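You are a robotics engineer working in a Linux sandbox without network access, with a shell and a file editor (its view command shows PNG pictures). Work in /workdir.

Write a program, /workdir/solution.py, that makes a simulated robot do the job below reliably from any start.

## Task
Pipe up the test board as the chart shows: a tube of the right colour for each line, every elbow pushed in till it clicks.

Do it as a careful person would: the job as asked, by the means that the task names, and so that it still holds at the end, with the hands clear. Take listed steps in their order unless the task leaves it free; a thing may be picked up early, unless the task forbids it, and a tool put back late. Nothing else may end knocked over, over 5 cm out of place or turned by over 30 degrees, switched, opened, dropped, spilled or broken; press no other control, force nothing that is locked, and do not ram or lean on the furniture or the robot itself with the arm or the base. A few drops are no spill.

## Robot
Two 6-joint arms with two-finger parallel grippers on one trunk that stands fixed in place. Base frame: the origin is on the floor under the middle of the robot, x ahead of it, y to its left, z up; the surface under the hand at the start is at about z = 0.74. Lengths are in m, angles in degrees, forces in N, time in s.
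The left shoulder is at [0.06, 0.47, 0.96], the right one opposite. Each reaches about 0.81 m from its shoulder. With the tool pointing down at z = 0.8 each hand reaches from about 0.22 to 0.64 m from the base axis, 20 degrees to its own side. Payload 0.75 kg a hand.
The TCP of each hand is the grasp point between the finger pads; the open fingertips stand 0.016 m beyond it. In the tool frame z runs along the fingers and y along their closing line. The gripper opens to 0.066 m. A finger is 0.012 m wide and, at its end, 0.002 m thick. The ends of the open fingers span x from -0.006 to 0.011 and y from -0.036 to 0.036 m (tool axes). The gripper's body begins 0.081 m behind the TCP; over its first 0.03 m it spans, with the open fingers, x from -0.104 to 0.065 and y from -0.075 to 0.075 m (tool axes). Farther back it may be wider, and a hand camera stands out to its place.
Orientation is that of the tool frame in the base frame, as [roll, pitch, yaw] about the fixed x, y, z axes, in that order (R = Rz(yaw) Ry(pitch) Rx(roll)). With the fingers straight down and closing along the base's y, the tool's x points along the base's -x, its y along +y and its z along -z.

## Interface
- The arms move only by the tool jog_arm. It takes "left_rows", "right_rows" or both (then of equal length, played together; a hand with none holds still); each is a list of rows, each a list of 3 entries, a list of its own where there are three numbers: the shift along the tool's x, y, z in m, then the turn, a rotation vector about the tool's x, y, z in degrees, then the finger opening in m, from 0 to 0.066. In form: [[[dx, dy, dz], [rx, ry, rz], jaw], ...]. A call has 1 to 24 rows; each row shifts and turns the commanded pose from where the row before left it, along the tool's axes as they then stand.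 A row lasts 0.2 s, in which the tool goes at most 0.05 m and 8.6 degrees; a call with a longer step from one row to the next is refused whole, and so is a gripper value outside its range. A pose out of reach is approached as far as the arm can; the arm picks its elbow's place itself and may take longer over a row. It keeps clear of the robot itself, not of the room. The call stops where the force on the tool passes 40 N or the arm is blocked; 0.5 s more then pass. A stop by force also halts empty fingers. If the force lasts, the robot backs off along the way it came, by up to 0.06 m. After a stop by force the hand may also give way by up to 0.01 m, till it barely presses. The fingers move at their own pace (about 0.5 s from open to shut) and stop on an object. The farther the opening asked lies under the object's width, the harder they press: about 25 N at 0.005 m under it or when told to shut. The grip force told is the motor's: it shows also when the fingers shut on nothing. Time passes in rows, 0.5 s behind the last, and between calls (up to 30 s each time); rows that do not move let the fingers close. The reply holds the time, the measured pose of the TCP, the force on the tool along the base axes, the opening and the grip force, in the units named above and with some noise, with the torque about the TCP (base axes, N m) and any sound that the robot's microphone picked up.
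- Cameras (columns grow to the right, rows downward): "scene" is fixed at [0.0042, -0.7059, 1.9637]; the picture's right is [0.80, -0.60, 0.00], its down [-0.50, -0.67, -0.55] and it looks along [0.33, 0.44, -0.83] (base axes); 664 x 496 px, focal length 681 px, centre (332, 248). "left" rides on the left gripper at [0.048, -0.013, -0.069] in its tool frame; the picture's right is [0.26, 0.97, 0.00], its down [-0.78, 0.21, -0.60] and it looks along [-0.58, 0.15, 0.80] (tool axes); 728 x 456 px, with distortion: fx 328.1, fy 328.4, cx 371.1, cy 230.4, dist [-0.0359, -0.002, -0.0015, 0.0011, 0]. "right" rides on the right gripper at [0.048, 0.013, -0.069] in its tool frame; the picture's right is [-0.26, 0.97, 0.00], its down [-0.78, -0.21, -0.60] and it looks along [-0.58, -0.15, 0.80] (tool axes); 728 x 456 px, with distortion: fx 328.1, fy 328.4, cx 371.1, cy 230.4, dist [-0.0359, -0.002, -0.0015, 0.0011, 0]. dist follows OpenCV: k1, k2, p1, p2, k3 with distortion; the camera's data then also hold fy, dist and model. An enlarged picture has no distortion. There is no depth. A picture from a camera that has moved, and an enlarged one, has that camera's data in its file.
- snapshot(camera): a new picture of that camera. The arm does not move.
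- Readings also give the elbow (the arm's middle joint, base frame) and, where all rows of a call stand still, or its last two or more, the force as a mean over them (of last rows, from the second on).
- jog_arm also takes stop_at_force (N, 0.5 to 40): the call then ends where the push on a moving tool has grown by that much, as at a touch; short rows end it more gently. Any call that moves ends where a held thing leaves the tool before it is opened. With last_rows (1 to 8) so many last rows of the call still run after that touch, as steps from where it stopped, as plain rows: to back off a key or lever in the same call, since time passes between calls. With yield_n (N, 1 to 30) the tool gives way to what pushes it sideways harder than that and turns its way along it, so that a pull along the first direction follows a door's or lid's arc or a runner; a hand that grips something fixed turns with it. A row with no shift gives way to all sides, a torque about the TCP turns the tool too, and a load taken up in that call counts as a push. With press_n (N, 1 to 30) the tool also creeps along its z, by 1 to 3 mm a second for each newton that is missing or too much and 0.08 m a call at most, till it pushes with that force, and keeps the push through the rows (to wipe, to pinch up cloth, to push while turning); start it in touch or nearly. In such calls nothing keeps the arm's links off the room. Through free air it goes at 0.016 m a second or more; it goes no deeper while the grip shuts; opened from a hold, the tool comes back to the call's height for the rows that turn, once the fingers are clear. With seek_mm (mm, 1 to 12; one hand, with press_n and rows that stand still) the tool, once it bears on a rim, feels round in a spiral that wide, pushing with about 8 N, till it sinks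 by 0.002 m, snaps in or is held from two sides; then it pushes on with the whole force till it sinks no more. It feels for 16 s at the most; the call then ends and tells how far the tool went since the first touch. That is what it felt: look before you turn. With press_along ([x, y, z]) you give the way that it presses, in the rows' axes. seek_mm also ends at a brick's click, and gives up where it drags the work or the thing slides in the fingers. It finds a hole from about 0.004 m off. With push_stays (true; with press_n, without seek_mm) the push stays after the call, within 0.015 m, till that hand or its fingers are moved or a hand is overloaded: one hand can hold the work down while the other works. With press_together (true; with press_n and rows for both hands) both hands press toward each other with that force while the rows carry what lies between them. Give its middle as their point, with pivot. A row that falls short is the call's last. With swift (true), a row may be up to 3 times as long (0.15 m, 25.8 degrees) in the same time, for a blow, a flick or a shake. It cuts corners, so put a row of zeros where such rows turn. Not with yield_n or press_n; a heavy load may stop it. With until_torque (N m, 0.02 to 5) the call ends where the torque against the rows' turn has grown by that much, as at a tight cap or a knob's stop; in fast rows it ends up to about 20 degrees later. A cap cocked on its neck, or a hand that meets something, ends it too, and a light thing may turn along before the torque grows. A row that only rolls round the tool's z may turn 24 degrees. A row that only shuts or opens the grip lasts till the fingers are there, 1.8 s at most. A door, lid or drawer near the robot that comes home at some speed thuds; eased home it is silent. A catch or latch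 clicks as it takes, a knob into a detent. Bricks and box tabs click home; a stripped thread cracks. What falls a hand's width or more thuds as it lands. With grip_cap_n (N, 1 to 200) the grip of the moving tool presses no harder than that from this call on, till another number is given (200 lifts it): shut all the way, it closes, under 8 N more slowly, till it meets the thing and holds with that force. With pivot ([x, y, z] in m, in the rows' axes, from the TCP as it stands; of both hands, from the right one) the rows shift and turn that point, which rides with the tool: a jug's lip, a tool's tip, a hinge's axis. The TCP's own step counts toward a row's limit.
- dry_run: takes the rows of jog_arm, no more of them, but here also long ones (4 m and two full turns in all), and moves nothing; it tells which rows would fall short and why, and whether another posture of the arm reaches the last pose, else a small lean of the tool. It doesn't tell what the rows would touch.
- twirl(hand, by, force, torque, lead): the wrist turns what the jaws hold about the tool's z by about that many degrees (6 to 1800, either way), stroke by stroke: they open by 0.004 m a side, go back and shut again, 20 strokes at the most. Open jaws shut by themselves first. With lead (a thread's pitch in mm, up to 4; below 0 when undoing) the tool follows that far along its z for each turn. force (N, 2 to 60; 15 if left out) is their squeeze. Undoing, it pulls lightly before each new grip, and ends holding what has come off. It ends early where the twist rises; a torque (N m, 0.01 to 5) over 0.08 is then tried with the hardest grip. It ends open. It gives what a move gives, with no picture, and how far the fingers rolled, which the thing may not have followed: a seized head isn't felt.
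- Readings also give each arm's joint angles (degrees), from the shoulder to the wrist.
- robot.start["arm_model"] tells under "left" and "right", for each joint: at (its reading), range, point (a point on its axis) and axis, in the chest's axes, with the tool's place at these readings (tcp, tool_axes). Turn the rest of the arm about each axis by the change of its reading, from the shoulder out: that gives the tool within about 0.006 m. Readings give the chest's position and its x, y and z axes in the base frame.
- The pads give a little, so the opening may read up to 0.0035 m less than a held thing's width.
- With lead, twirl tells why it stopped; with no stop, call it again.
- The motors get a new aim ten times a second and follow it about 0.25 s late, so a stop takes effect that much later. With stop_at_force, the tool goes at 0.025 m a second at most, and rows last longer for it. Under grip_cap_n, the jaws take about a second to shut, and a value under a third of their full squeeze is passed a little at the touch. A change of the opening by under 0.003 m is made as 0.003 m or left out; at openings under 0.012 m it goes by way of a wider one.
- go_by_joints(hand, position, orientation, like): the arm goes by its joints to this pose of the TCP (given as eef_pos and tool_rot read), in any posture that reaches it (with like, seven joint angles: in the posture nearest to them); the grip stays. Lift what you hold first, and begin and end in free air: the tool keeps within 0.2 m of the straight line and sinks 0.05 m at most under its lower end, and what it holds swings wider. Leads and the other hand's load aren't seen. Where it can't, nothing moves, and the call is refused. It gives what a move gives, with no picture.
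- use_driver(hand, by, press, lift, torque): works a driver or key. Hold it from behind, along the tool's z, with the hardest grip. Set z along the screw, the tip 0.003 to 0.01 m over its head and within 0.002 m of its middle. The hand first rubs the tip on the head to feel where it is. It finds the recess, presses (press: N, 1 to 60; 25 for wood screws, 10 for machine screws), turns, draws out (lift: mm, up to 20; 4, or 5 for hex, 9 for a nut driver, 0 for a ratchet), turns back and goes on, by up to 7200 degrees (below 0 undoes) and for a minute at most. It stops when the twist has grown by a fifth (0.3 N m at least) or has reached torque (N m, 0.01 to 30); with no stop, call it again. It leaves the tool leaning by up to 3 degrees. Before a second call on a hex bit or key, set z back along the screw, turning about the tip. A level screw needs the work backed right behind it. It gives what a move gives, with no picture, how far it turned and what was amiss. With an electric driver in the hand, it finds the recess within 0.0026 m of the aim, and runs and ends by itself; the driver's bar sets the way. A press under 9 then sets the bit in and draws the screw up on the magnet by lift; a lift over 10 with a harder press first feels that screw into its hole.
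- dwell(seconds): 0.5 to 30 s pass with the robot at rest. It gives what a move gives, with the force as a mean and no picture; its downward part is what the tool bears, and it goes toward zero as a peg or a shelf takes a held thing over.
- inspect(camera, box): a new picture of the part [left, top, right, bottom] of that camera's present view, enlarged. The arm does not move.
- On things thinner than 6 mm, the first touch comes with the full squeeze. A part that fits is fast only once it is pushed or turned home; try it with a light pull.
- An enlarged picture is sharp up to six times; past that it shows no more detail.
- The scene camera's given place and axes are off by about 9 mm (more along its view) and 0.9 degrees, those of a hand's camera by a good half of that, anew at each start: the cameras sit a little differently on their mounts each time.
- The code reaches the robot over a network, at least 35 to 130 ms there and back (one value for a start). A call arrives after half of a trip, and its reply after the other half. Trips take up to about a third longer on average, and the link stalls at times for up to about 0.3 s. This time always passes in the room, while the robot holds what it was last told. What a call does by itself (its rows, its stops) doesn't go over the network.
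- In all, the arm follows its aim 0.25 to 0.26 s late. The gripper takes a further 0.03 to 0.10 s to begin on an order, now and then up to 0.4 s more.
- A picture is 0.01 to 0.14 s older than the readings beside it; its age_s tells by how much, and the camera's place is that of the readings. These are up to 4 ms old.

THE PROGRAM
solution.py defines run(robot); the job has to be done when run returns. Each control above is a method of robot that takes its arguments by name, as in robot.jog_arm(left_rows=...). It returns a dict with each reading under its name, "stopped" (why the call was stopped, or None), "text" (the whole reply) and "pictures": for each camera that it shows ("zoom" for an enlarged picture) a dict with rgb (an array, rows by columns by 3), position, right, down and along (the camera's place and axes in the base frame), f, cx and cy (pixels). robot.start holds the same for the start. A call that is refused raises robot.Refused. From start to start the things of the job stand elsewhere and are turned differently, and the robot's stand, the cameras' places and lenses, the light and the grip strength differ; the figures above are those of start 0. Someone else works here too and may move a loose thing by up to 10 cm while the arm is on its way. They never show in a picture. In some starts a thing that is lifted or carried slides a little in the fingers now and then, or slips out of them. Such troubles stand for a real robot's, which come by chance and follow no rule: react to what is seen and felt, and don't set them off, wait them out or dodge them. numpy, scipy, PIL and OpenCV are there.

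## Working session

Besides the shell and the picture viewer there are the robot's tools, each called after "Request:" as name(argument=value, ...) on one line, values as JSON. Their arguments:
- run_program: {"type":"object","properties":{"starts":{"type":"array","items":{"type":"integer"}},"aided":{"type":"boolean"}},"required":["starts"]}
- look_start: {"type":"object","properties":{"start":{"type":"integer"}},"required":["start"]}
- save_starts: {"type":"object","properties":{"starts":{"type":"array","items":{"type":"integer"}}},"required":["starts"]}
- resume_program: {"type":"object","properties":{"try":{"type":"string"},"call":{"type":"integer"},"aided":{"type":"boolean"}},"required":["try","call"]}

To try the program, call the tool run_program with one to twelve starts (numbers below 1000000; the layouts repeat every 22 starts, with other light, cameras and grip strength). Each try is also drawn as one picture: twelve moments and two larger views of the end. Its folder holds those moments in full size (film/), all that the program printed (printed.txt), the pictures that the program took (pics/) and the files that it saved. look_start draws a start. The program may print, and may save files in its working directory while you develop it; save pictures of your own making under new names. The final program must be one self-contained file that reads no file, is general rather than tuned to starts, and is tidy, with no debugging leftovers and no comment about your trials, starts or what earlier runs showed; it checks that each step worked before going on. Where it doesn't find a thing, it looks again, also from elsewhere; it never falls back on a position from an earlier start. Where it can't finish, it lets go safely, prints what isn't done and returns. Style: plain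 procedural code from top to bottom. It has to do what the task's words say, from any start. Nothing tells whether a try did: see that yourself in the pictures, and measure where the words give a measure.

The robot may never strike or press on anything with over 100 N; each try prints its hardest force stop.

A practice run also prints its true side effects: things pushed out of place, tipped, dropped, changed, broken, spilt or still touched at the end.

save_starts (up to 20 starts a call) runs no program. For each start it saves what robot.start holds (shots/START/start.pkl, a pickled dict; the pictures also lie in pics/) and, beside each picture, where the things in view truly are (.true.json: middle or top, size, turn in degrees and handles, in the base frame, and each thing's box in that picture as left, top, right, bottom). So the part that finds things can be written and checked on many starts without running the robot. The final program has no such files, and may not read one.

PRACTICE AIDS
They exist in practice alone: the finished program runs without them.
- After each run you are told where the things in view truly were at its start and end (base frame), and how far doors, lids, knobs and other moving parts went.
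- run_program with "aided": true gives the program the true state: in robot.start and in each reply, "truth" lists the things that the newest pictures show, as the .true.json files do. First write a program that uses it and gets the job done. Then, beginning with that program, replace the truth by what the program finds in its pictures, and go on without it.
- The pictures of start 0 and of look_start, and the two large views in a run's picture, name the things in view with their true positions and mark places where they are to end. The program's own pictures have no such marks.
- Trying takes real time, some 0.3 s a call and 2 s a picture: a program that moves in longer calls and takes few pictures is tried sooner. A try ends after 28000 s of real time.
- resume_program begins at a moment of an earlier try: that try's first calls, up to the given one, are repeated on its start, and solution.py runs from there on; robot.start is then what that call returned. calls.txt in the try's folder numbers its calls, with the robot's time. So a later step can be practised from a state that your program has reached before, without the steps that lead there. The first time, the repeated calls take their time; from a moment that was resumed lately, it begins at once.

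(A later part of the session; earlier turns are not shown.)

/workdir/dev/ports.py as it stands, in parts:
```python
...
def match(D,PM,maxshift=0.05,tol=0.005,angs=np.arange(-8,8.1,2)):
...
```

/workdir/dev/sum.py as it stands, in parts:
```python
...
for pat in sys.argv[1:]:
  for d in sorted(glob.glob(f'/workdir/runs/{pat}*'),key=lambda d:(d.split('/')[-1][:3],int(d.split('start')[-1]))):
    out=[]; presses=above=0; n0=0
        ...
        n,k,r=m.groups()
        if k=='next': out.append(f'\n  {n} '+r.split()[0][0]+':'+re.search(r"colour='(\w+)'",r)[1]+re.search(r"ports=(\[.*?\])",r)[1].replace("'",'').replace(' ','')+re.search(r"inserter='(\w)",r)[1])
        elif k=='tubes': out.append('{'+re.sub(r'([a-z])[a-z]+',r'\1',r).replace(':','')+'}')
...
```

```bash
cd /workdir; df -h /workdir | tail -1; cat > dev/cnt.py <<'E'
import sys,re,glob,collections
c=collections.Counter(); per=collections.defaultdict(collections.Counter)
for d in sorted(glob.glob(f'/workdir/runs/{sys.argv[1]}*')):
    state=''
    for l in open(d+'/log.txt'):
        m=re.match(r'\[(\d+) \d+s\] +(\S+) ?(.*)',l)
        if not m: continue
        n,k,r=m.groups()
        if k=='==': state=''.join(sorted(re.findall(r": '?(\w)",r))).replace('N','')+('+a' if 'anchor' in r else '')
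        if k=='SETBACK':
            r=re.sub(r'left|right','H',r); r=re.sub(r'row \d+','row',r); r=re.sub(r'port \w+','port',r)[:58]
            c[r]+=1; per[r][state]+=1
for k,v in c.most_common(): print(v,k,dict(per[k].most_common()))
E
python3 dev/cnt.py 035
```

```text
/dev/vda        252G   17G   65G  21% /
167 the elbow was not found {'b': 104, 't+a': 43, 't': 7, 's': 6, '+a': 4, '': 3}
65 the elbow did not click into port {'b+a': 36, 'bs': 28, 's': 1}
53 stopped in row (H hand): the force on the tool passed its  {'b+a': 18, 'bs': 17, '': 8, '+a': 6, 't+a': 3, 't': 1}
32 the tube slipped out of the H hand {'b+a': 13, 'bs': 12, 'b': 3, 's': 3, 's+a': 1}
29 no way to take the elbow was found {'t+a': 28, 't': 1}
28 the stem did not find its way into port {'bs': 18, 'b+a': 10}
24 the fingers missed the elbow {'b': 14, 't': 7, 's': 3}
16 stopped in row (H hand): the held thing H the tool; the co {'bs': 6, 'b+a': 4, '+a': 2, 'b': 1, '': 1, 's': 1, 's+a': 1}
15 no tube was found for a line {'': 15}
11 the fingers missed the tube {'': 6, '+a': 5}
8 the elbow is not where it was {'s': 3, 't': 2, 't+a': 2, 'b': 1}
7 the elbow is not in the fingers as it should be {'b+a': 5, 's': 2}
5 a pose is out of reach {'b+a': 3, 'bs': 1, 's+a': 1}
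4 no way was found to show the tube {'t': 4}
4 no way was found to look at the elbow {'s': 3, 't+a': 1}
4 a pose was out of reach {'b+a': 1, 't': 1, 'bs': 1, 't+a': 1}
3 stopped in row (H hand): the arm was blocked (hand on some {'b+a': 3}
3 the H arm finds no free way {'t': 2, 's': 1}
2 no way was found to the standing elbow {'+a': 1, '': 1}
1 stopped in row (H hand): the arm was blocked; the commande {'bs': 1}
1 the elbow does not hang as needed {'t+a': 1}
1 the tube is no longer where it was {'+a': 1}
1 no way was found to let the tube hang {'b': 1}
1 the elbow has come out of port {'+a': 1}
```

```bash
cd /workdir; cat > dev/short.py <<'E'
"""short.py RUN..: one short line for each tube"""
import sys,re,glob
AB={'elbow was not found':'LOST','did not click':'NOCLICK','force on the tool':'FORCE','slipped out':'slip','no way to take':'notake','did not find its way':'NOBORE','missed the elbow':'missE','held thing':'left','no tube was':'notube','missed the tube':'missT','not where it was':'moved','not in the fingers':'badgrip','out of reach':'reach','no way was found':'noway','blocked':'BLOCK','no free way':'nofree'}
for pat in sys.argv[1:]:
  for d in sorted(glob.glob(f'/workdir/runs/{pat}*'),key=lambda d:(d.split('/')[-1][:3],int(d.split('start')[-1]))):
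    out=[]
    for l in open(d+'/log.txt'):
        m=re.match(r'\[(\d+) \d+s\] +(\S+) ?(.*)',l)
        if not m:
            if re.match(r'\S*(Error|error)',l): out.append(['!!'+l.strip()[:100],'',1])
            continue
        n,k,r=m.groups(); w=None
        if k=='next': w='/ '+r.split()[0][0]+':'+re.search(r"colour='(\w)",r)[1]+re.search(r"ports=(\[.*?\])",r)[1].replace("'",'').replace(' ','')+re.search(r"inserter='(\w)",r)[1]
        elif k=='SETBACK': w=next((v for a,v in AB.items() if a in r),r[:20])
        elif k=='FAULT': w='#'+r
        elif k=='reply:': w='+' if 'snap' in r else 'POP' if "'pop" in r else None
        if w:
            if out and out[-1][0]==w: out[-1][2]+=1
            else: out.append([w,n,1])
    print(d.split('/')[-1],' '.join(w+(f'x{c}' if c>1 else '')+('' if w=='+' else '@'+n) for w,n,c in out))
E
python3 dev/short.py 035_start{9,10,12,27,35,19,14} | grep -v "start11\|start10[0-9]"
```

```text
035_start9 / l:r[A,UP]r@120 +x2 / r:y[AUX,C]r@312 NOCLICK@447 +x2 / l:y[OUT,X]l@515 +x2 / r:g[B,DOWN]r@688 missEx2@725 NOCLICKx3@861 missEx2@976 +x2 / l:b[2,P]r@1129 + NOCLICK@1246 + / l:b[3,G]r@1279 missE@1371 +x2 / r:b[IN,1]l@1481 NOCLICKx2@1613 + FORCE@1798 +
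035_start10 / l:r[A,UP]r@119 +x2 / l:y[OUT,X]l@323 +x2 / r:g[DOWN,B]l@507 missE@577 slip@609 LOST@670 + NOCLICK@770 + / l:b[P,2]l@808 +x2 / r:b[IN,1]l@1047 BLOCK@1159 NOCLICK@1174 +x2 / r:y[AUX,C]r@1280 NOBOREx5@1458 +x2 / l:b[3,G]l@1941 NOCLICKx2@2079 +x2
035_start12 / l:r[A,UP]r@119 +x2 / l:y[AUX,C]r@283 moved@373 +x2 / r:g[DOWN,B]l@489 + NOCLICK@610 + / l:b[P,2]l@645 +x2 / r:b[3,G]l@843 +x2 / r:y[OUT,X]l@981 +x2 / l:b[IN,1]l@1123 reach@1205 +x2
035_start27 / l:r[A,UP]r@119 / l:y[AUX,C]r@165 LOSTx2@267 missE@356 LOST@408 left@441 slip@443 + reach@542 + / r:b[IN,1]l@590 +x2 / r:y[OUT,X]l@729 + NOCLICKx3@878 + / r:g[B,DOWN]r@984 + left@1130 slip@1132 left@1133 / r:g[B,DOWN]r@1167 notake@1196 reach@1221 + / l:r[A,UP]rx2@1353 +x2 / l:b[2,P]r@1550 LOSTx6@1642 / r:b[3,G]r@1789 missE@1832 moved@1856 +x2 / l:b[2,P]r@2010 + NOCLICKx5@2178 +
035_start35 / l:r[A,UP]rx3@120 +x2 / r:g[B,DOWN]r@352 +x2 / r:y[AUX,C]r@519 noway@533 +x2 / l:b[2,P]r@677 + NOCLICK@830 + / l:b[IN,1]l@885 + left@1102 slip@1104 the elbow has come o@1120 / r:b[IN,1]l@1155 LOSTx2@1192 noway@1231 LOSTx3@1256 / r:b[IN,1]l@1348 missT@1359 / r:b[3,G]r@1394 LOST@1419 / r:b[IN,1]l@1455 FORCE@1463 / r:b[IN,1]l@1497 FORCE@1506 / r:b[IN,1]l@1541 + / l:y[OUT,X]r@1677 LOSTx6@1800 / r:y[OUT,X]r@1953 missE@2037 NOCLICKx3@2116 NOBOREx2@2337 NOCLICKx4@2483 LOSTx3@2615 / r:y[OUT,X]r@2687 missE@2740 LOSTx6@2812 / r:y[OUT,X]r@2972 LOST@3043 slip@3106 / r:b[3,G]r@3158 LOST@3253 NOCLICK@3316 + NOCLICKx2@3386 reach@3458 + notubex13@3505
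035_start19 / l:r[A,UP]r@119 +x2 / r:y[AUX,C]r@303 +x2 / l:b[2,1]lx3@468 NOCLICK@682 +x2 / l:y[OUT,X]l@763 LOSTx2@806 + NOCLICKx3@966 FORCEx4@1055 slip@1064 / l:y[OUT,X]l@1098 LOST@1123 / r:b[P,G]l@1172 NOCLICK@1296 + NOCLICKx4@1351 + / r:g[DOWN,B]lx2@1529 FORCEx6@1735 / r:g[DOWN,B]lx2@1802 NOCLICK@2056 FORCEx4@2133 left@2170 slip@2172 / r:g[DOWN,B]lx2@2208 nofree@2311 missE@2434 + NOCLICK@2512 FORCEx3@2534 slip@2542 / r:g[DOWN,B]l@2577 noway@2606 / r:g[DOWN,B]l@2641 noway@2665 / r:g[DOWN,B]l@2699 NOCLICKx3@2757 + / l:y[OUT,X]l@2880 LOST@2908 / r:y[OUT,X]l@2941 LOST@2968 / l:b[IN,3]l@3020 LOST@3132 slip@3202 + NOCLICK@3284 FORCE@3314 + / l:y[OUT,X]l@3357 LOST@3383 / l:y[OUT,X]l@3417 FORCE@3426 / l:y[OUT,X]l@3460 notubex2@3530 !!IndexError: index 19 is out of bounds for axis 0 with size 19@
035_start14 / l:y[OUT,X]l@122 FORCE@130 / l:y[OUT,X]l@146 +x2 / r:b[P,2]l@345 / r:y[AUX,C]r@413 left@575 slip@577 +x2 / r:b[P,2]l@686 NOCLICK@793 +x2 / r:g[DOWN,B]l@864 + NOCLICK@1085 NOBOREx9@1169 NOCLICK@2022 NOBORE@2104 / r:g[DOWN,B]l@2171 FORCE@2301 NOCLICKx2@2313 + / l:b[3,G]l@2415 missT@2427 / l:b[3,G]l@2484 FORCE@2492 / l:b[3,G]l@2508 +x2 / l:r[A,UP]r@2699 FORCEx4@2868 slip@2873 left@2879 slip@2881 / l:r[A,UP]r@2915 FORCE@2928 +x2 / l:b[IN,1]l@3088 POP@3100 FORCE@3103 / l:b[3,G]l@3137 POP@3152 notake@3206 LOSTx5@3228 / l:b[IN,1]l@3365 + NOCLICK@3581 badgripx5@3584 / l:b[3,G]l@3638 FORCE@3651 / l:b[IN,1]l@3684 POP@3729 FORCEx2@3792 left@3794 slip@3796 / l:b[3,G]lx2@3829 +x2 / l:b[IN,1]l@4111 +x2
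```

```bash
cd /workdir; wc -l src/*.py; cat src/a_head.py src/b_move.py
```

```text
   146 src/a_head.py
   147 src/b_move.py
   224 src/b_room.py
    88 src/c_camera.py
   156 src/d_board.py
   169 src/e_elbow.py
   160 src/f_table.py
    75 src/f_z_chart.py
   346 src/g_take.py
   227 src/h_pick.py
   178 src/i_insert.py
    28 src/y_note.py
   246 src/z_main.py
  2190 total
import itertools
import time
from types import SimpleNamespace as Record

import cv2
import numpy as np
from scipy.spatial.transform import Rotation

cv2.setNumThreads(1)
DEG = np.pi / 180
HANDS = ("left", "right")
OTHER = {"left": "right", "right": "left"}
UP = np.array([0.0, 0.0, 1.0])
FLAT = np.array([1.0, 1.0, 0.0])
world = Record()  # all that the program knows; filled by begin()


class Setback(Exception):
    """A step did not work out; the caller makes things safe and tries again."""


# ---------------------------------------------------------------- geometry

def unit(v):
    return v / np.maximum(np.linalg.norm(v, axis=-1, keepdims=True), 1e-12)


def length(v):
    return np.linalg.norm(v, axis=-1)


def turn(axis, angle):
    """Rotation matrices about the x, y or z axis (0, 1, 2)."""
    angle = np.asarray(angle, float)
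    i, j = (axis + 1) % 3, (axis + 2) % 3
    rot = np.zeros(angle.shape + (3, 3))
    rot[..., axis, axis] = 1
    rot[..., i, i] = rot[..., j, j] = np.cos(angle)
    rot[..., j, i] = np.sin(angle)
    rot[..., i, j] = -rot[..., j, i]
    return rot


def frame(rot=np.eye(3), origin=(0, 0, 0)):
    rot, origin = np.asarray(rot, float), np.asarray(origin, float)
    pose = np.zeros(np.broadcast_shapes(rot.shape[:-2], origin.shape[:-1]) + (4, 4))
    pose[..., :3, :3], pose[..., :3, 3], pose[..., 3, 3] = rot, origin, 1
    return pose


def inverse(pose):
    rot = np.swapaxes(pose[..., :3, :3], -1, -2)
    return frame(rot, -(rot @ pose[..., :3, 3:])[..., 0])


def place(pose, points):
    """Points given in the frame(s) `pose`, in the outer frame."""
    points = np.asarray(points, float)
    if points.ndim == 1:
        return pose[..., :3, :3] @ points + pose[..., :3, 3]
    return points @ np.swapaxes(pose[..., :3, :3], -1, -2) + pose[..., None, :3, 3]


def shifted(pose, shift):
    return frame(pose[..., :3, :3], pose[..., :3, 3] + shift)


def nudge(v):
    """The frame(s) of a rotation vector v[:3] and a shift v[3:]."""
    return frame(Rotation.from_rotvec(v[..., :3]).as_matrix(), v[..., 3:6])


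def rotvec(rot):
    return Rotation.from_matrix(rot).as_rotvec()


def misfit(a, b):
    """Distance and angle between two poses."""
    return length(a[:3, 3] - b[:3, 3]), length(rotvec(a[:3, :3].T @ b[:3, :3]))


def angle_between(a, b):
    return np.arccos(np.clip(np.sum(unit(a) * unit(b), axis=-1), -1, 1))


# ---------------------------------------------------------------- arm kinematics

SIDE = {"left": -1, "right": 1}
UPPER_ARM = np.array([0.05955, 0.0, 0.3])
FOREARM, WRIST_TO_TCP = 0.3, 0.1997
JOINT_LOW = np.array([-170, -30, 20, -168, 14, -170]) * DEG
JOINT_HIGH = np.array([170, 66, 152, 168, 121, 170]) * DEG


def arm_chain(hand, q):
    """The arm's middle joint, its wrist and the tool's pose at joint angles q."""
    side = SIDE[hand]
    base = turn(2, side * q[..., 0])
    fore = base @ turn(1, q[..., 1] + q[..., 2])
    rot = fore @ turn(2, side * q[..., 3]) @ turn(1, q[..., 4]) @ turn(2, side * q[..., 5])
    middle = world.shoulder[hand] + base @ turn(1, q[..., 1]) @ UPPER_ARM
    wrist = middle + FOREARM * fore[..., 2]
    return middle, wrist, frame(rot, wrist + WRIST_TO_TCP * rot[..., 2])


def forward(hand, q):
    return arm_chain(hand, q)[2]


def solve_joints(hand, pose):
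    """Joint angles for the tool pose(s), and the margin to the nearest joint limit."""
    side, upper = SIDE[hand], length(UPPER_ARM)
    kink = np.arctan2(UPPER_ARM[0], UPPER_ARM[2])
    wrist = pose[..., :3, 3] - WRIST_TO_TCP * pose[..., :3, 2] - world.shoulder[hand]
    cosine = (length(wrist) ** 2 - upper ** 2 - FOREARM ** 2) / (2 * upper * FOREARM)
    bend = np.arccos(np.clip(cosine, -1, 1))
    swing = np.arctan2(wrist[..., 1], wrist[..., 0])
    lean = (np.arctan2(length(wrist[..., :2]), wrist[..., 2])
            - np.arctan2(FOREARM * np.sin(bend), upper + FOREARM * np.cos(bend)))
    rest = np.swapaxes(turn(2, swing) @ turn(1, lean + bend), -1, -2) @ pose[..., :3, :3]
    q = np.stack([side * swing, lean - kink, bend + kink,
                  side * np.arctan2(rest[..., 1, 2], rest[..., 0, 2]),
                  np.arccos(np.clip(rest[..., 2, 2], -1, 1)),
                  side * np.arctan2(rest[..., 2, 1], -rest[..., 2, 0])], axis=-1)
    return q, np.where(cosine > 1, -1.0, joint_margin(hand, q))


def joint_margin(hand, q):
    read = q - world.offset[hand]
    return np.minimum(read - JOINT_LOW, JOINT_HIGH - read).min(axis=-1)


def joints_for_reading(hand, near, pose):
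    """The joint readings near `near` that go with the finer reading of the tool's pose."""
    poses = forward(hand, near + np.vstack([np.zeros(6), 1e-5 * np.eye(6)]))
    poses = np.concatenate([poses, pose[None]])
    gaps = np.hstack([(poses[1:, :3, 3] - poses[0, :3, 3]) / 1e-4,
                      rotvec(poses[1:, :3, :3] @ poses[0, :3, :3].T) / (0.04 * DEG)])
    slope = gaps[:6].T / 1e-5
    return near + np.linalg.solve(slope.T @ slope + np.eye(6) / (0.1 * DEG) ** 2, slope.T @ gaps[6])


def tool_pose(point, tilt, heading, roll):
    """The tool at `point`, tilted from straight down toward `heading`, rolled about itself."""
    return frame(turn(2, heading) @ turn(1, np.pi - np.asarray(tilt)) @ turn(2, roll), point)


# ---------------------------------------------------------------- moving

JAW_OPEN = 0.066
STICTION = np.array([0.15, 0.85, 0.35, 0.15, 0.15, 0.2]) * DEG  # half of each joint's dead band


def read_pose(reply, hand):
    rot = Rotation.from_euler("xyz", reply[hand + "_tool_rot"], degrees=True).as_matrix()
    return frame(rot, reply[hand + "_eef_pos"])


def take_readings(reply):
    world.reply = reply
    for hand in HANDS:
        near = np.delete(reply[hand + "_joint angles"], 2) * DEG
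        world.read[hand] = joints_for_reading(hand, near, read_pose(reply, hand))
    return reply


def joints(hand):
    return world.read[hand] + world.offset[hand]


def tool(hand):
    """Where the tool truly is."""
    return forward(hand, joints(hand))


def opening(hand):
    return world.reply[hand + "_opening"]


def sag(hand, q):
    """How far a joint's command has to lead for the arm's weight alone."""
    reach = length(forward(hand, q)[..., :2, 3] - world.shoulder[hand][:2])
    lead = np.zeros(np.shape(q))
    lead[..., 1] = -(1.6 * reach - 0.3) * DEG
    return lead


def rows_between(poses, jaw):
    steps = inverse(poses[:-1]) @ poses[1:]
    return [[step[:3, 3].tolist(), (rotvec(step[:3, :3]) / DEG).tolist(), jaw] for step in steps]


def spread(hand, path, stride):
    """Commanded poses along a path of joint angles, eased and spaced for rows of `stride`."""
    fine = np.linspace(0, len(path) - 1, 24 * len(path))
    dense = np.stack([np.interp(fine, np.arange(len(path)), column) for column in path.T], axis=1)
    poses = forward(hand, dense)
    steps = inverse(poses[:-1]) @ poses[1:]
    cost = np.maximum.reduce([length(steps[:, :3, 3]) / stride,
                              length(rotvec(steps[:, :3, :3])) / (7.5 * DEG),
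                              np.abs(np.diff(dense, axis=0)).max(axis=1) / (12 * DEG)])
    return dense, np.concatenate([[0], np.cumsum(cost + 1e-9)])


def send(paths, stride=0.04, rest=0):
    """Play paths of commanded joint angles, one for each hand that is to move."""
    spreads = {hand: spread(hand, np.vstack([world.command[hand], path]), stride)
               for hand, path in paths.items()}
    count = int(max(cost[-1] for _, cost in spreads.values()) * 1.05) + 1
    speed = np.concatenate([[0.5], np.ones(count - 1), [0.5]]) if count > 1 else np.ones(1)
    share = np.concatenate([[0], np.cumsum(speed) / speed.sum(), np.ones(rest)])
    plans = {hand: np.stack([np.interp(share * cost[-1], cost, column) for column in dense.T], axis=1)
             for hand, (dense, cost) in spreads.items()}
    for first in range(0, len(share) - 1, 24):
        parts = {hand: plan[first:first + 25] for hand, plan in plans.items()}
        jog({hand: rows_between(forward(hand, part), world.jaw[hand]) for hand, part in parts.items()})
        world.command.update({hand: part[-1] for hand, part in parts.items()})


def jog(rows):
    """Play rows; if they are cut short, take up the commands from where the arms have got to."""
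    reply = take_readings(world.robot.jog_arm(**{hand + "_rows": rows[hand] for hand in rows}))
    short = any("out of reach" in key for key in reply)
    world.heard |= {sound for sound in ("snap", "pop") if sound in str(reply.get("heard"))}
    if reply["stopped"] or short:
        for hand in rows:
            world.command[hand] = world.read[hand]
            if short:
                restart_command(hand)
        raise Setback(reply["stopped"] or "a pose was out of reach")


def restart_command(hand):
    try:
        take_readings(world.robot.go_by_joints(hand=hand, position=world.reply[hand + "_eef_pos"],
                                               orientation=world.reply[hand + "_tool_rot"],
                                               like=world.reply[hand + "_joint angles"]))
    except world.robot.Refused:
        pass


def commands_for(hand, path):
    """Commands that bring the joints along `path` in spite of their weight and friction."""
    path = np.vstack([joints(hand), path])
    lead = world.command[hand] - world.read[hand] - sag(hand, path[0])
    commands = []
    for before, after in zip(path[:-1], path[1:]):
        step = after - before
        wanted = np.sign(step) * np.where(np.abs(step) > 2 * DEG, STICTION,
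                                          np.maximum(np.sign(step) * lead, 0.8 * STICTION))
        lead = lead + np.minimum(np.abs(step) / (0.1 * DEG), 1) * (wanted - lead)
        commands.append(after - world.offset[hand] + sag(hand, after) + lead)
    return np.array(commands)


def follow(paths, **options):
    """Move along paths of true joint angles."""
    send({hand: commands_for(hand, path) for hand, path in paths.items()}, **options)


def straight(hand, target, start=None):
    """Joint angles along the straight way to a tool pose, or None where it cannot be gone."""
    start = tool(hand) if start is None else start
    distance, angle = misfit(start, target)
    share = np.linspace(0, 1, int(max(distance / 0.02, angle / (8 * DEG))) + 2)[:, None]
    rot = Rotation.from_rotvec(share * rotvec(start[:3, :3].T @ target[:3, :3])).as_matrix()
    poses = frame(start[:3, :3] @ rot, start[:3, 3] + share * (target[:3, 3] - start[:3, 3]))
    q, margin = solve_joints(hand, poses)
    if margin[1:].min() < min(margin[0], 0) - 3 * DEG or np.abs(np.diff(q, axis=0)).max() > 45 * DEG:
        return None
    return q[1:]


def glide(hand, target, **options):
    path = straight(hand, target)
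    if path is None:
        raise Setback("a pose is out of reach")
    follow({hand: path}, **options)


def settle(hand, target, tolerance=0.0008, tries=5):
    """Bring the fingertips to a pose in free air, correcting by the readings."""
    for _ in range(tries):
        distance, angle = misfit(tool(hand), target)
        if distance < tolerance and angle < 1.5 * DEG:
            break
        glide(hand, target, stride=0.015)
    return misfit(tool(hand), target)[0]


def set_jaw(hand, width):
    world.jaw[hand] = float(width)
    jog({hand: [[[0, 0, 0], [0, 0, 0], float(width)]] * 2})
```

```bash
cd /workdir; cat src/b_room.py src/c_camera.py src/d_board.py
```

```text
# ---------------------------------------------------------------- keeping clear

TABLE_Z, PORT_HEIGHT = 0.74, 0.033
TIP = 0.016  # from the tool's point to the fingertips
# What is screwed to the table, in mm from the board: x from and to, y from and to, height.
FIXTURES = np.array([
    (-155, 170, -128, 98, 10), (-143, 163, -120, 92, 30),  # the board and its blocks
    (-27, 13, 43, 83, 42), (130, 158, -105, 12, 45), (4, 18, -114, -100, 37),  # gauge, cylinder, start button
    (-372, -180, 106, 137, 18), (-372, -180, -166, -134, 18), (194, 340, 106, 137, 18), (194, 340, -166, -134, 18),  # racks
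    (-800, -440, 92, 140, 135), (-800, -460, -15, 35, 40), (-800, -440, -114, -60, 50)]) / 1000


def hand_balls(hand, jaw):
    """Balls (x, y, z, radius) in the tool's frame that fill the gripper; the fingers come first."""
    balls = []
    for z in (14.6, 11, 6, 0, -8, -18, -31, -46, -64):
        half, radius = min(6 + 0.3 * (16 - z), 25), min(1 + 0.22 * (16 - z), 15)
        balls += [(x, side * (jaw * 500 + radius), z, radius) for side in (-1, 1)
                  for x in np.linspace(radius - half, half - radius, int(0.7 * half / radius) + 1 + (z < 0))]
    balls += [(x, y, -95, 19) for x in (-6, 14) for y in (-61, -30, 0, 30, 61)]
    balls += [(53, 13 * SIDE[hand], -79, 16), (-87, -8, -116, 30), (-87, 8, -116, 30), (-48, 0, -122, 22),
              (0, 0, -125, 30), (0, 0, -160, 40), (0, 0, -200, 40)]
    return np.array(balls) / 1000


FINGER_BALLS = int((hand_balls("left", 0)[:, 2] > -0.07).sum())


def arm_balls(hand, q, jaw=None):
    """Middles and radii of the balls that fill a hand and its forearm."""
    middle, wrist, pose = arm_chain(hand, q)
    balls = hand_balls(hand, opening(hand) if jaw is None else jaw)
    forearm = wrist[..., None, :] + np.linspace(0.15, 1, 6)[:, None] * (middle - wrist)[..., None, :]
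    return np.concatenate([place(pose, balls[:, :3]), forearm], axis=-2), np.append(balls[:, 3], [0.04] * 6)


def ball_gaps(first, second):
    """The least gap between two sets of balls."""
    a, b = np.float32(first[0] - [0.45, 0, 0.9]), np.float32(second[0] - [0.45, 0, 0.9])
    squares = (a * a).sum(-1)[..., None] + (b * b).sum(-1)[..., None, :] - 2 * a @ np.swapaxes(b, -1, -2)
    return (np.sqrt(np.maximum(squares, 0)) - np.float32(first[1][:, None] + second[1])).min(axis=(-2, -1))


def box_distance(points, low, high):
    return length(np.maximum(np.maximum(np.asarray(low) - points, points - high), 0))


def room_distance(points):
    """How far points are from the table and from all that is fixed on it."""
    flat = points.reshape(-1, 3)
    x, y, z = np.float32(place(inverse(world.board), flat) + PORT_HEIGHT * UP).T
    distance = np.minimum(z, box_distance(place(inverse(world.chart[0]), flat), *world.chart[1:]))
    for left, right, front, back, top in np.float32(FIXTURES):
        distance = np.minimum(distance, np.sqrt((x - np.clip(x, left, right)) ** 2 + (y - np.clip(y, front, back)) ** 2
                                                + np.maximum(z - top, 0) ** 2))
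    return distance.reshape(points.shape[:-1])


def stand_distance(points):
    """How far points are from the space that the robot keeps free round its own stand."""
    columns = [np.hypot(np.maximum(length((points - shoulder)[..., :2]) - 0.13, 0), np.maximum(points[..., 2] - 1.0, 0))
               for shoulder in world.shoulder.values()]
    return np.minimum.reduce(columns + [box_distance(points, (-1, -1, 0), (0.15, 1, TABLE_Z)) - 0.1,
                                        box_distance(points, (-1, -0.35, 0), (-0.05, 0.35, 2))])


def room_gaps(balls):
    return (np.minimum(room_distance(balls[0]), stand_distance(balls[0])) - balls[1]).min(axis=-1)


def gaps_at(postures, jaws={}):
    """The least gap of the arms to the room and to one another; an arm not named stays as it is."""
    balls = {hand: arm_balls(hand, postures.get(hand, joints(hand)), jaws.get(hand)) for hand in HANDS}
    gaps = ball_gaps(balls["left"], balls["right"])
    for hand in postures:
        gaps = np.minimum(gaps, room_gaps(balls[hand]))
    return gaps


def reach_with_wrist(hand, points, wrists):
    """Joint angles that bring the tool to points with the wrist's three angles given."""
    upper, kink = length(UPPER_ARM), np.arctan2(UPPER_ARM[0], UPPER_ARM[2])
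    fore = FOREARM * UP + WRIST_TO_TCP * (turn(2, SIDE[hand] * wrists[..., 0]) @ turn(1, wrists[..., 1]))[..., 2]
    span, crook = length(fore[..., ::2]), np.arctan2(fore[..., 0], fore[..., 2])
    x, y, z = np.moveaxis(points - world.shoulder[hand], -1, 0)
    out = np.sqrt(np.maximum(x * x + y * y - fore[..., 1] ** 2, 1e-6))
    bend = np.arccos(np.clip((out * out + z * z - upper ** 2 - span ** 2) / (2 * upper * span), -1, 1))
    lean = np.arctan2(out, z) - np.arctan2(span * np.sin(bend), upper + span * np.cos(bend))
    swing = np.arctan2(y, x) - np.arctan2(fore[..., 1], out)
    return np.concatenate([np.stack([SIDE[hand] * swing, lean - kink, bend + kink - crook], axis=-1), wrists], axis=-1)


def leg(starts, ends):
    """Paths on which the tools go straight while the wrists turn evenly."""
    spans = {hand: [np.append(forward(hand, q)[:3, 3], q[3:]) for q in (starts[hand], ends[hand])] for hand in ends}
    count = max(length(b[:3] - a[:3]) / 0.015 + np.abs(b[3:] - a[3:]).max() / (7 * DEG) for a, b in spans.values())
    lines = {hand: np.linspace(a, b, int(count) + 2) for hand, (a, b) in spans.items()}
    return {hand: reach_with_wrist(hand, line[:, :3], line[:, 3:]) for hand, line in lines.items()}


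def plan_route(goals, room=0.015):
    """Paths to goal postures that keep clear of everything and spare the tube, by way of a third posture if need be."""
    starts = {hand: joints(hand) for hand in goals}

    def slack(paths):
        margin = np.min([joint_margin(hand, path) for hand, path in paths.items()], axis=0)
        return np.array([gaps_at(paths) - room, load_slack(paths), 0.1 * margin])

    first, last = (slack({hand: q[None] for hand, q in postures.items()}) for postures in (starts, goals))

    def shortfall(paths, low_start, low_end):
        values = slack(paths)
        steps = np.arange(values.shape[1])
        least = np.minimum(np.minimum(low_start + 0.002 * steps, low_end + 0.002 * steps[::-1]) - 0.002, 0)
        gaps, load, limits = (least - values).max(axis=1)
        return load if max(gaps, limits) <= 0 else np.inf

    direct = leg(starts, goals)
    strain = shortfall(direct, first, last)
    best, least_strain = (direct, strain) if strain < 0.02 else (None, 0.02)
    for attempt in range(250):
        if least_strain <= 0.00008 * attempt:
            break
        stray, share = min(0.2 + attempt / 60, 1.5), world.dice.choice([0, 1, world.dice.uniform(), world.dice.uniform()])
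        together = world.dice.normal([0, 0, 0.05], 0.07, 3)
        via = {}
        for hand, path in direct.items():
            q = path[int(share * (len(path) - 1))]
            via[hand] = reach_with_wrist(hand, forward(hand, q)[:3, 3] + stray * (together + world.dice.normal(0, 0.04, 3)),
                                         q[3:] + stray * world.dice.normal(0, 0.6, 3))
        if shortfall({hand: q[None] for hand, q in via.items()}, 0.002, 0.002) < least_strain:
            there, on = leg(starts, via), leg(via, goals)
            strain = shortfall(there, first, 0)
            if strain < least_strain and (strain := max(strain, shortfall(on, 0, last))) < least_strain:
                best, least_strain = {hand: np.vstack([there[hand], on[hand][1:]]) for hand in goals}, strain
    return best


TUBE_LENGTH = 0.268  # from the middle of one elbow to the other's
OUTLET = np.array([0.028, 0, 0])  # in an elbow's frame, where its tube can begin to bend
SPAN, TAUT = 0.187, 0.204  # how far two such outlets may be apart: at ease, and at the most


def outlet(hand, q):
    """Where the long part of the tube leaves a hand."""
    return place(forward(hand, q), world.grip[hand].outlet)


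def load_slack(postures, hands=None):
    """How far the tube in the hands is from being pulled taut, dragged or wound round one of `hands`."""
    both = {hand: postures.get(hand, joints(hand)) for hand in HANDS}
    ends = [outlet(hand, both[hand]) for hand in holders()]
    slack = np.ones(np.broadcast_shapes(*[q.shape[:-1] for q in both.values()]))
    if not ends:
        return slack
    hangs = len(ends) == 1 and world.anchor is None
    if len(ends) == 1:
        ends.append(ends[0] + world.hanging if hangs else world.anchor)
    share, chord = np.linspace(0, 1, 24), ends[1] - ends[0]
    tube = ends[0][..., None, :] + share[:, None] * chord[..., None, :], 0.004 + 0.015 * share * hangs
    carried = any(world.grip[hand] for hand in hands or postures)
    for hand in hands or (HANDS if carried else postures):
        slack = np.minimum(slack, ball_gaps(tube, arm_balls(hand, both[hand])) - (0 if world.grip[hand] else 0.008))
    if not carried:
        return slack
    for hand, way in zip(holders(), (1, -1)):
        ahead = np.sum(way * unit(chord) * forward(hand, both[hand])[..., :3, 2], axis=-1)
        slack = np.minimum(slack, 0.05 * (ahead + (0.3 if world.grip[hand].kind == "stem" else 0.65)))
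    span = world.span - sum(world.grip[hand].spent for hand in holders())
    return np.minimum(slack, room_gaps(tube) - 0.04 if hangs else 2 * (span - length(chord)))


def lenience():
    """How much less slack will do, after mishaps."""
    return 0.005 * min(world.mishaps, 3)


def go(goals, **options):
    """Move the arms to goal postures; False if no way was found."""
    paths = plan_route(goals)
    if paths:
        follow({hand: path[1:] for hand, path in paths.items()}, **options)
    return bool(paths)


def travel(hand, target, **options):
    q, margin = solve_joints(hand, target)
    if margin < -2 * DEG or not go({hand: q}, **options):
        raise Setback(f"the {hand} arm finds no free way")


def posture_cost(hand, poses):
    """Joint angles for tool poses and how awkward they are; infinite where out of reach."""
    q, margin = solve_joints(hand, poses)
    return q, np.where(margin > 3 * DEG, np.exp(-np.abs(margin) / (8 * DEG)), np.inf)


def best_postures(poses, costs, room=0.02, fixed={}):
    """Numbers and joint angles of the tool poses at which all is clear, the cheapest first."""
    postures = {}
    for hand in poses:
        postures[hand], awkward = posture_cost(hand, poses[hand])
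        costs = costs + awkward + 0.15 * length(postures[hand] - joints(hand))
    order = np.argsort(costs)[:min(np.isfinite(costs).sum(), 1000)]
    for first in range(0, len(order), 100):
        batch = {hand: q[order[first:first + 100]] for hand, q in postures.items()}
        both = {**{hand: q[None] for hand, q in fixed.items()}, **batch}
        clear = [room_gaps(arm_balls(hand, q)) > room for hand, q in batch.items()]
        clear += [ball_gaps(*[arm_balls(hand, both.get(hand, joints(hand))) for hand in HANDS]) > room, load_slack(both) > 0.002 - lenience()]
        for n in np.nonzero(np.all(clear, axis=0))[0]:
            yield order[first + n], {**fixed, **{hand: q[n] for hand, q in batch.items()}}


def go_to_first(choices, purpose, **options):
    """Go to the first of the postures to which there is a way, and return its number.

    A move without a purpose is one that can be done without."""
    for number, goals in itertools.islice(choices, 8):
        if go(goals, **options):
            return number
    if purpose:
        raise Setback("no way was found to " + purpose)

# ---------------------------------------------------------------- pictures

def nominal_mount(hand):
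    side = SIDE[hand]
    right = unit(np.array([-0.2558 * side, 0.9667, 0.0]))
    along = unit(np.array([-0.5769, -0.1527 * side, 0.8024]))
    return frame(np.column_stack([right, np.cross(along, right), along]),
                 [0.0478, 0.01265 * side, -0.06935])


def given_pose(picture):
    u, _, v = np.linalg.svd(np.column_stack([picture["right"], picture["down"], picture["along"]]))
    return frame(u @ v, picture["position"])


def camera_at(hand, q):
    return forward(hand, q) @ world.mount[hand]


def make_view(hand, picture):
    given = shifted(given_pose(picture), -world.camera_bias[hand])
    world.read[hand] = joints_for_reading(hand, world.read[hand], given @ inverse(nominal_mount(hand)))
    fingers = [[part[:FINGER_BALLS] for part in arm_balls(side, joints(side))] for side in HANDS]
    return Record(hand=hand, rgb=picture["rgb"], read=world.read[hand], pose=camera_at(hand, joints(hand)),
                  fingers=[np.concatenate(parts) for parts in zip(*fingers)],
                  focal=np.array([picture["f"], picture.get("fy", picture["f"])]),
                  centre=np.array([picture["cx"], picture["cy"]]), dist=picture.get("dist"))


def project(view, points, pose=None):
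    """Pixels of points in a view; `pose` puts the camera elsewhere."""
    local = place(inverse(view.pose if pose is None else pose), points)
    xy = local[..., :2] / np.maximum(local[..., 2:], 1e-3)
    if view.dist is not None:
        k1, k2, p1, p2, k3 = view.dist
        x, y = xy[..., 0], xy[..., 1]
        r = np.minimum(x * x + y * y, 3)
        gain = 1 + r * (k1 + r * (k2 + r * k3))
        xy = np.stack([x * gain + 2 * p1 * x * y + p2 * (r + 2 * x * x),
                       y * gain + p1 * (r + 2 * y * y) + 2 * p2 * x * y], axis=-1)
    return xy * view.focal + view.centre


def rays(view, pixels):
    xy = (np.asarray(pixels, float).reshape(-1, 2) - view.centre) / view.focal
    if view.dist is not None and len(xy):
        xy = cv2.undistortPoints(xy[:, None], np.eye(3), np.asarray(view.dist, float))[:, 0]
    return unit(np.column_stack([xy, np.ones(len(xy))]) @ view.pose[:3, :3].T)


def in_picture(view, pixels, border=0):
    size = np.array(view.rgb.shape[1::-1])
    return np.all((pixels >= border) & (pixels <= size - 1 - border), axis=-1)


def is_hidden(eyes, points, balls):
    """Whether balls stand between each eye and each point."""
    sights, middles = (np.float32(spots - eyes[..., None, :]) for spots in (points, balls[0]))
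    ahead = unit(sights) @ np.swapaxes(middles, -1, -2)
    along = np.clip(ahead, 0, length(sights)[..., None])
    return np.any((middles ** 2).sum(-1)[..., None, :] + along * (along - 2 * ahead) < (balls[1] + 0.0012) ** 2, axis=-1)


def snapshot(hand):
    return make_view(hand, world.robot.snapshot(camera=hand)["pictures"][hand])


def close_up(hand, point, radius):
    """An enlarged picture of what lies within `radius` of a point; None if it is out of view."""
    lens, camera = world.lens[hand], camera_at(hand, joints(hand))
    depth = place(inverse(camera), point)[2]
    size = np.array(lens.rgb.shape[1::-1])
    middle = project(lens, point, camera)
    if depth < 0.02 or not in_picture(lens, middle, 2):
        return None
    half = size * np.clip(radius * lens.focal[0] / depth / size[1], 1 / 12, 1 / 2)
    middle = np.clip(middle, half, size - half)
    box = np.concatenate([middle - half, middle + half]).round().astype(int).tolist()
    return make_view(hand, world.robot.inspect(camera=hand, box=box)["pictures"]["zoom"])


def flatten(view, plane, xs, ys, image=None):
    """The picture as it lies on the x-y plane of the frame `plane`."""
    grid = np.stack([*np.meshgrid(xs, ys), np.zeros((len(ys), len(xs)))], axis=-1)
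    pixels = project(view, place(plane, grid)).astype(np.float32)
    return cv2.remap(view.rgb if image is None else image, pixels[..., 0], pixels[..., 1], cv2.INTER_LINEAR)


# ---------------------------------------------------------------- the board, and calibration on it

# The ports' mouths in the board's frame: x to the right, y away from the robot.
PORTS = {name: np.array([x, y, 0]) / 1000 for name, (x, y) in {
    "1": (-109, 48), "2": (-109, -10), "3": (-109, -68), "G": (-49, 70), "C": (105, 74),
    "X": (-49, 0), "A": (-16, 0), "B": (17, 0), "P": (50, 0), "UP": (105, -6),
    "IN": (-49, -78), "OUT": (-13, -78), "AUX": (25, -78), "DOWN": (105, -66)}.items()}
PORT_POINTS = np.array(list(PORTS.values()))
BLUE_VALVE = np.array(list(itertools.product((-71, 67), (-48, 21), (-26, -5)))) / 1000  # its corners


def mouth(port):
    return place(world.board, PORTS[port])


def find_rings(view, plane, half_x, half_y, least_brass, step=0.0007):
    """Middles of the rings on a plane: concentric edges, inside a rim that is so much more yellow."""
    xs, ys = np.arange(-half_x, half_x, step), np.arange(-half_y, half_y, step)
    image = cv2.GaussianBlur(flatten(view, plane, xs, ys).astype(np.float32), (0, 0), 0.6)
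    dx, dy = cv2.Sobel(image, -1, 1, 0) / 8, cv2.Sobel(image, -1, 0, 1) / 8
    ones = np.ones(3, np.float32)
    xx, yy, xy = (dx * dx) @ ones, (dy * dy) @ ones, (dx * dy) @ ones
    power = xx + yy + 0.5 * cv2.GaussianBlur(xx + yy, (0, 0), 0.002 / step) + 6
    reach = int(0.009 / step)
    y, x = np.mgrid[-reach:reach + 1, -reach:reach + 1] * step * 1000
    radius, bearing = np.hypot(x, y), np.arctan2(y, x)
    weight = ((radius > 2.3) & (radius < 7.5)) / np.maximum(radius, 1)
    weight /= weight.sum()
    score = (cv2.filter2D((xx - yy) / power, -1, weight * np.cos(2 * bearing))
             + cv2.filter2D(2 * xy / power, -1, weight * np.sin(2 * bearing)))
    yellow = image @ np.float32([0.5, 0.5, -1]) / (image @ ones / 3 + 30)
    rim, core = (radius > 6.8) & (radius < 8.3), radius < 5.8
    brass = cv2.filter2D(yellow, -1, rim / rim.sum() - core / core.sum())
    peak = (score == cv2.dilate(score, np.ones((reach, reach)))) & (score > 0.28) & (brass > least_brass)
    i, j = np.nonzero(peak[1:-1, 1:-1])
    i, j = i + 1, j + 1
    across = (score[i, j + 1] - score[i, j - 1]) / (4 * score[i, j] - 2 * score[i, j + 1] - 2 * score[i, j - 1] + 1e-9)
    along = (score[i + 1, j] - score[i - 1, j]) / (4 * score[i, j] - 2 * score[i + 1, j] - 2 * score[i - 1, j] + 1e-9)
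    return np.column_stack([xs[j] + across * step, ys[i] + along * step, np.zeros(len(i))])


def match_ports(rings, max_shift, max_turn):
    """The best way to lay the ports over the rings: port numbers and ring numbers."""
    best, pairs = 0, ([], [])
    for angle in np.arange(-max_turn, max_turn + 1, 2) * DEG:
        for scale in (0.92, 0.96, 1, 1.04, 1.08):
            ports = scale * PORT_POINTS @ turn(2, angle).T
            shifts = (rings[:, None] - ports).reshape(-1, 3)
            shifts = shifts[length(shifts) < max_shift]
            if len(shifts):
                gaps = length((ports + shifts[:, None])[:, :, None] - rings)
                score = np.maximum(0, 1 - (gaps.min(axis=2) / 0.007) ** 2).sum(axis=1)
                if score.max() > best:
                    best, gaps = score.max(), gaps[score.argmax()]
                    found = np.nonzero(gaps.min(axis=1) < 0.007)[0]
                    pairs = found, gaps[found].argmin(axis=1)
    return pairs


def sight_ports(view, max_shift, max_turn):
    """Which ports a view shows and at which pixels; None if too few can be told."""
    rings = find_rings(view, world.board, 0.125 + max_shift, 0.1 + max_shift, 0.04)
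    ports, found = match_ports(rings, max_shift, max_turn)
    if len(ports) < 6:
        return None
    lens = Record(focal=view.focal, centre=view.centre, dist=view.dist)
    return Record(hand=view.hand, read=view.read, lens=lens, ports=ports,
                  pixels=project(view, place(world.board, rings[found])))


def fit_calibration(sightings):
    """Fit the board's pose, the joints' zero errors and the cameras' seats to all sightings."""
    arm_spread = [1 * DEG, 0.6 * DEG, 0.8 * DEG, 2.5 * DEG, 2 * DEG, 2.5 * DEG] + [0.4 * DEG] * 3 + [0.005] * 3
    spread_of = np.array([0.3, 0.1, 0.1, 0.0007] + 2 * arm_spread)

    def unpack(x):
        board = frame(turn(2, x[..., 0] - np.pi / 2), x[..., 1:4] + [0.46, -0.03, TABLE_Z + PORT_HEIGHT])
        return board, {hand: (x[..., at:at + 6], nominal_mount(hand) @ nudge(x[..., at + 6:at + 12]))
                       for hand, at in zip(HANDS, (4, 16))}

    def errors(x):
        board, arms = unpack(x)
        return np.concatenate([
            project(seen.lens, place(board, PORT_POINTS[seen.ports]),
                    forward(seen.hand, seen.read + arms[seen.hand][0]) @ arms[seen.hand][1]) - seen.pixels
            for seen in sightings], axis=1)

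    x = world.calibration
    for slack in (30, 10, 3, 1.5, 1, 1, 1):
        error = errors(x + np.vstack([np.zeros(28), 1e-6 * np.eye(28)]))
        weight = np.repeat(1 / (1 + (length(error[0]) / slack) ** 2), 2) / 0.5 ** 2
        slope = (error[1:] - error[0]).reshape(28, -1) / 1e-6
        x = x - np.linalg.solve((slope * weight) @ slope.T + np.diag(spread_of ** -2),
                                (slope * weight) @ error[0].ravel() + x / spread_of ** 2)
    world.calibration = x
    world.board, arms = unpack(x)
    for hand in HANDS:
        world.offset[hand], world.mount[hand] = arms[hand]
    return np.median(length(errors(x[None])))


def aim_camera(hand, point, distance, tilt, heading, roll, ahead=0.3, aside=0):
    """Tool pose(s) from which the hand's camera sees `point` ahead of the fingertips."""
    pose = tool_pose(np.zeros(3), tilt, heading, roll)
    camera = pose @ world.mount[hand]
    sight = unit(camera[..., :3, 2] - ahead * camera[..., :3, 1] + aside * camera[..., :3, 0])
    return shifted(pose, point - np.asarray(distance)[..., None] * sight - camera[..., :3, 3])


def outward(hand, point):
    """The heading from a hand's shoulder to a point."""
    return np.arctan2(*(point - world.shoulder[hand])[1::-1])


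def calibration_postures(hand, count):
    """Postures that look at the board and differ as much as they can in the wrist."""
    draw = np.random.default_rng(0).uniform
    middle = world.board[:3, 3]
    poses = aim_camera(hand, middle, draw(0.24, 0.36, 1500), draw(0, 55, 1500) * DEG,
                       outward(hand, middle) + draw(-100, 100, 1500) * DEG, draw(-np.pi, np.pi, 1500))
    q, margin = solve_joints(hand, poses)
    sight = unit(middle - (poses @ world.mount[hand])[:, :3, 3])
    q = q[(margin > 10 * DEG) & (sight[:, 2] < -0.72) & (poses[:, 2, 3] > 0.93) & (poses[:, 0, 3] < middle[0] + 0.03)]
    chosen = [q[np.argmin(length(q[:, 3:] - [0, 70 * DEG, 0]))]]
    while len(chosen) < count:
        gaps = length((q[:, None] - chosen) * [2, 2, 2, 1.3, 1.3, 0.6]).min(axis=1)
        chosen.append(q[gaps.argmax()])
    return sorted(chosen, key=lambda angles: angles[5])


def calibrate():
    """Find the board and learn from its ports how far the arms' readings are off."""
    sightings = []
    for hand in HANDS:
        park(OTHER[hand])
        for dx, dy in ((0, 0), (0, 0.07), (0, -0.07), (-0.06, 0), (0.06, 0)):
            middle = world.board[:3, 3] + [dx, dy, 0]
            travel(hand, aim_camera(hand, middle, 0.33, 42 * DEG, outward(hand, middle), SIDE[hand] * 150 * DEG))
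            seen = sight_ports(snapshot(hand), 0.14, 26)
            if seen and len(seen.ports) >= 8:
                break
        else:
            raise Setback("the board was not found")
        sightings.append(seen)
        fit_calibration(sightings)
        postures = calibration_postures(hand, 9)
        for number, q in enumerate(postures if joints(hand)[5] < 0 else postures[::-1]):
            travel(hand, forward(hand, q))
            seen = sight_ports(snapshot(hand), 0.04 if number < 4 else 0.02, 8)
            if seen:
                sightings.append(seen)
                error = fit_calibration(sightings)
        if sum(seen.hand == hand for seen in sightings) < 6 or error > 1:
            raise Setback("the arms could not be calibrated on the board")
```

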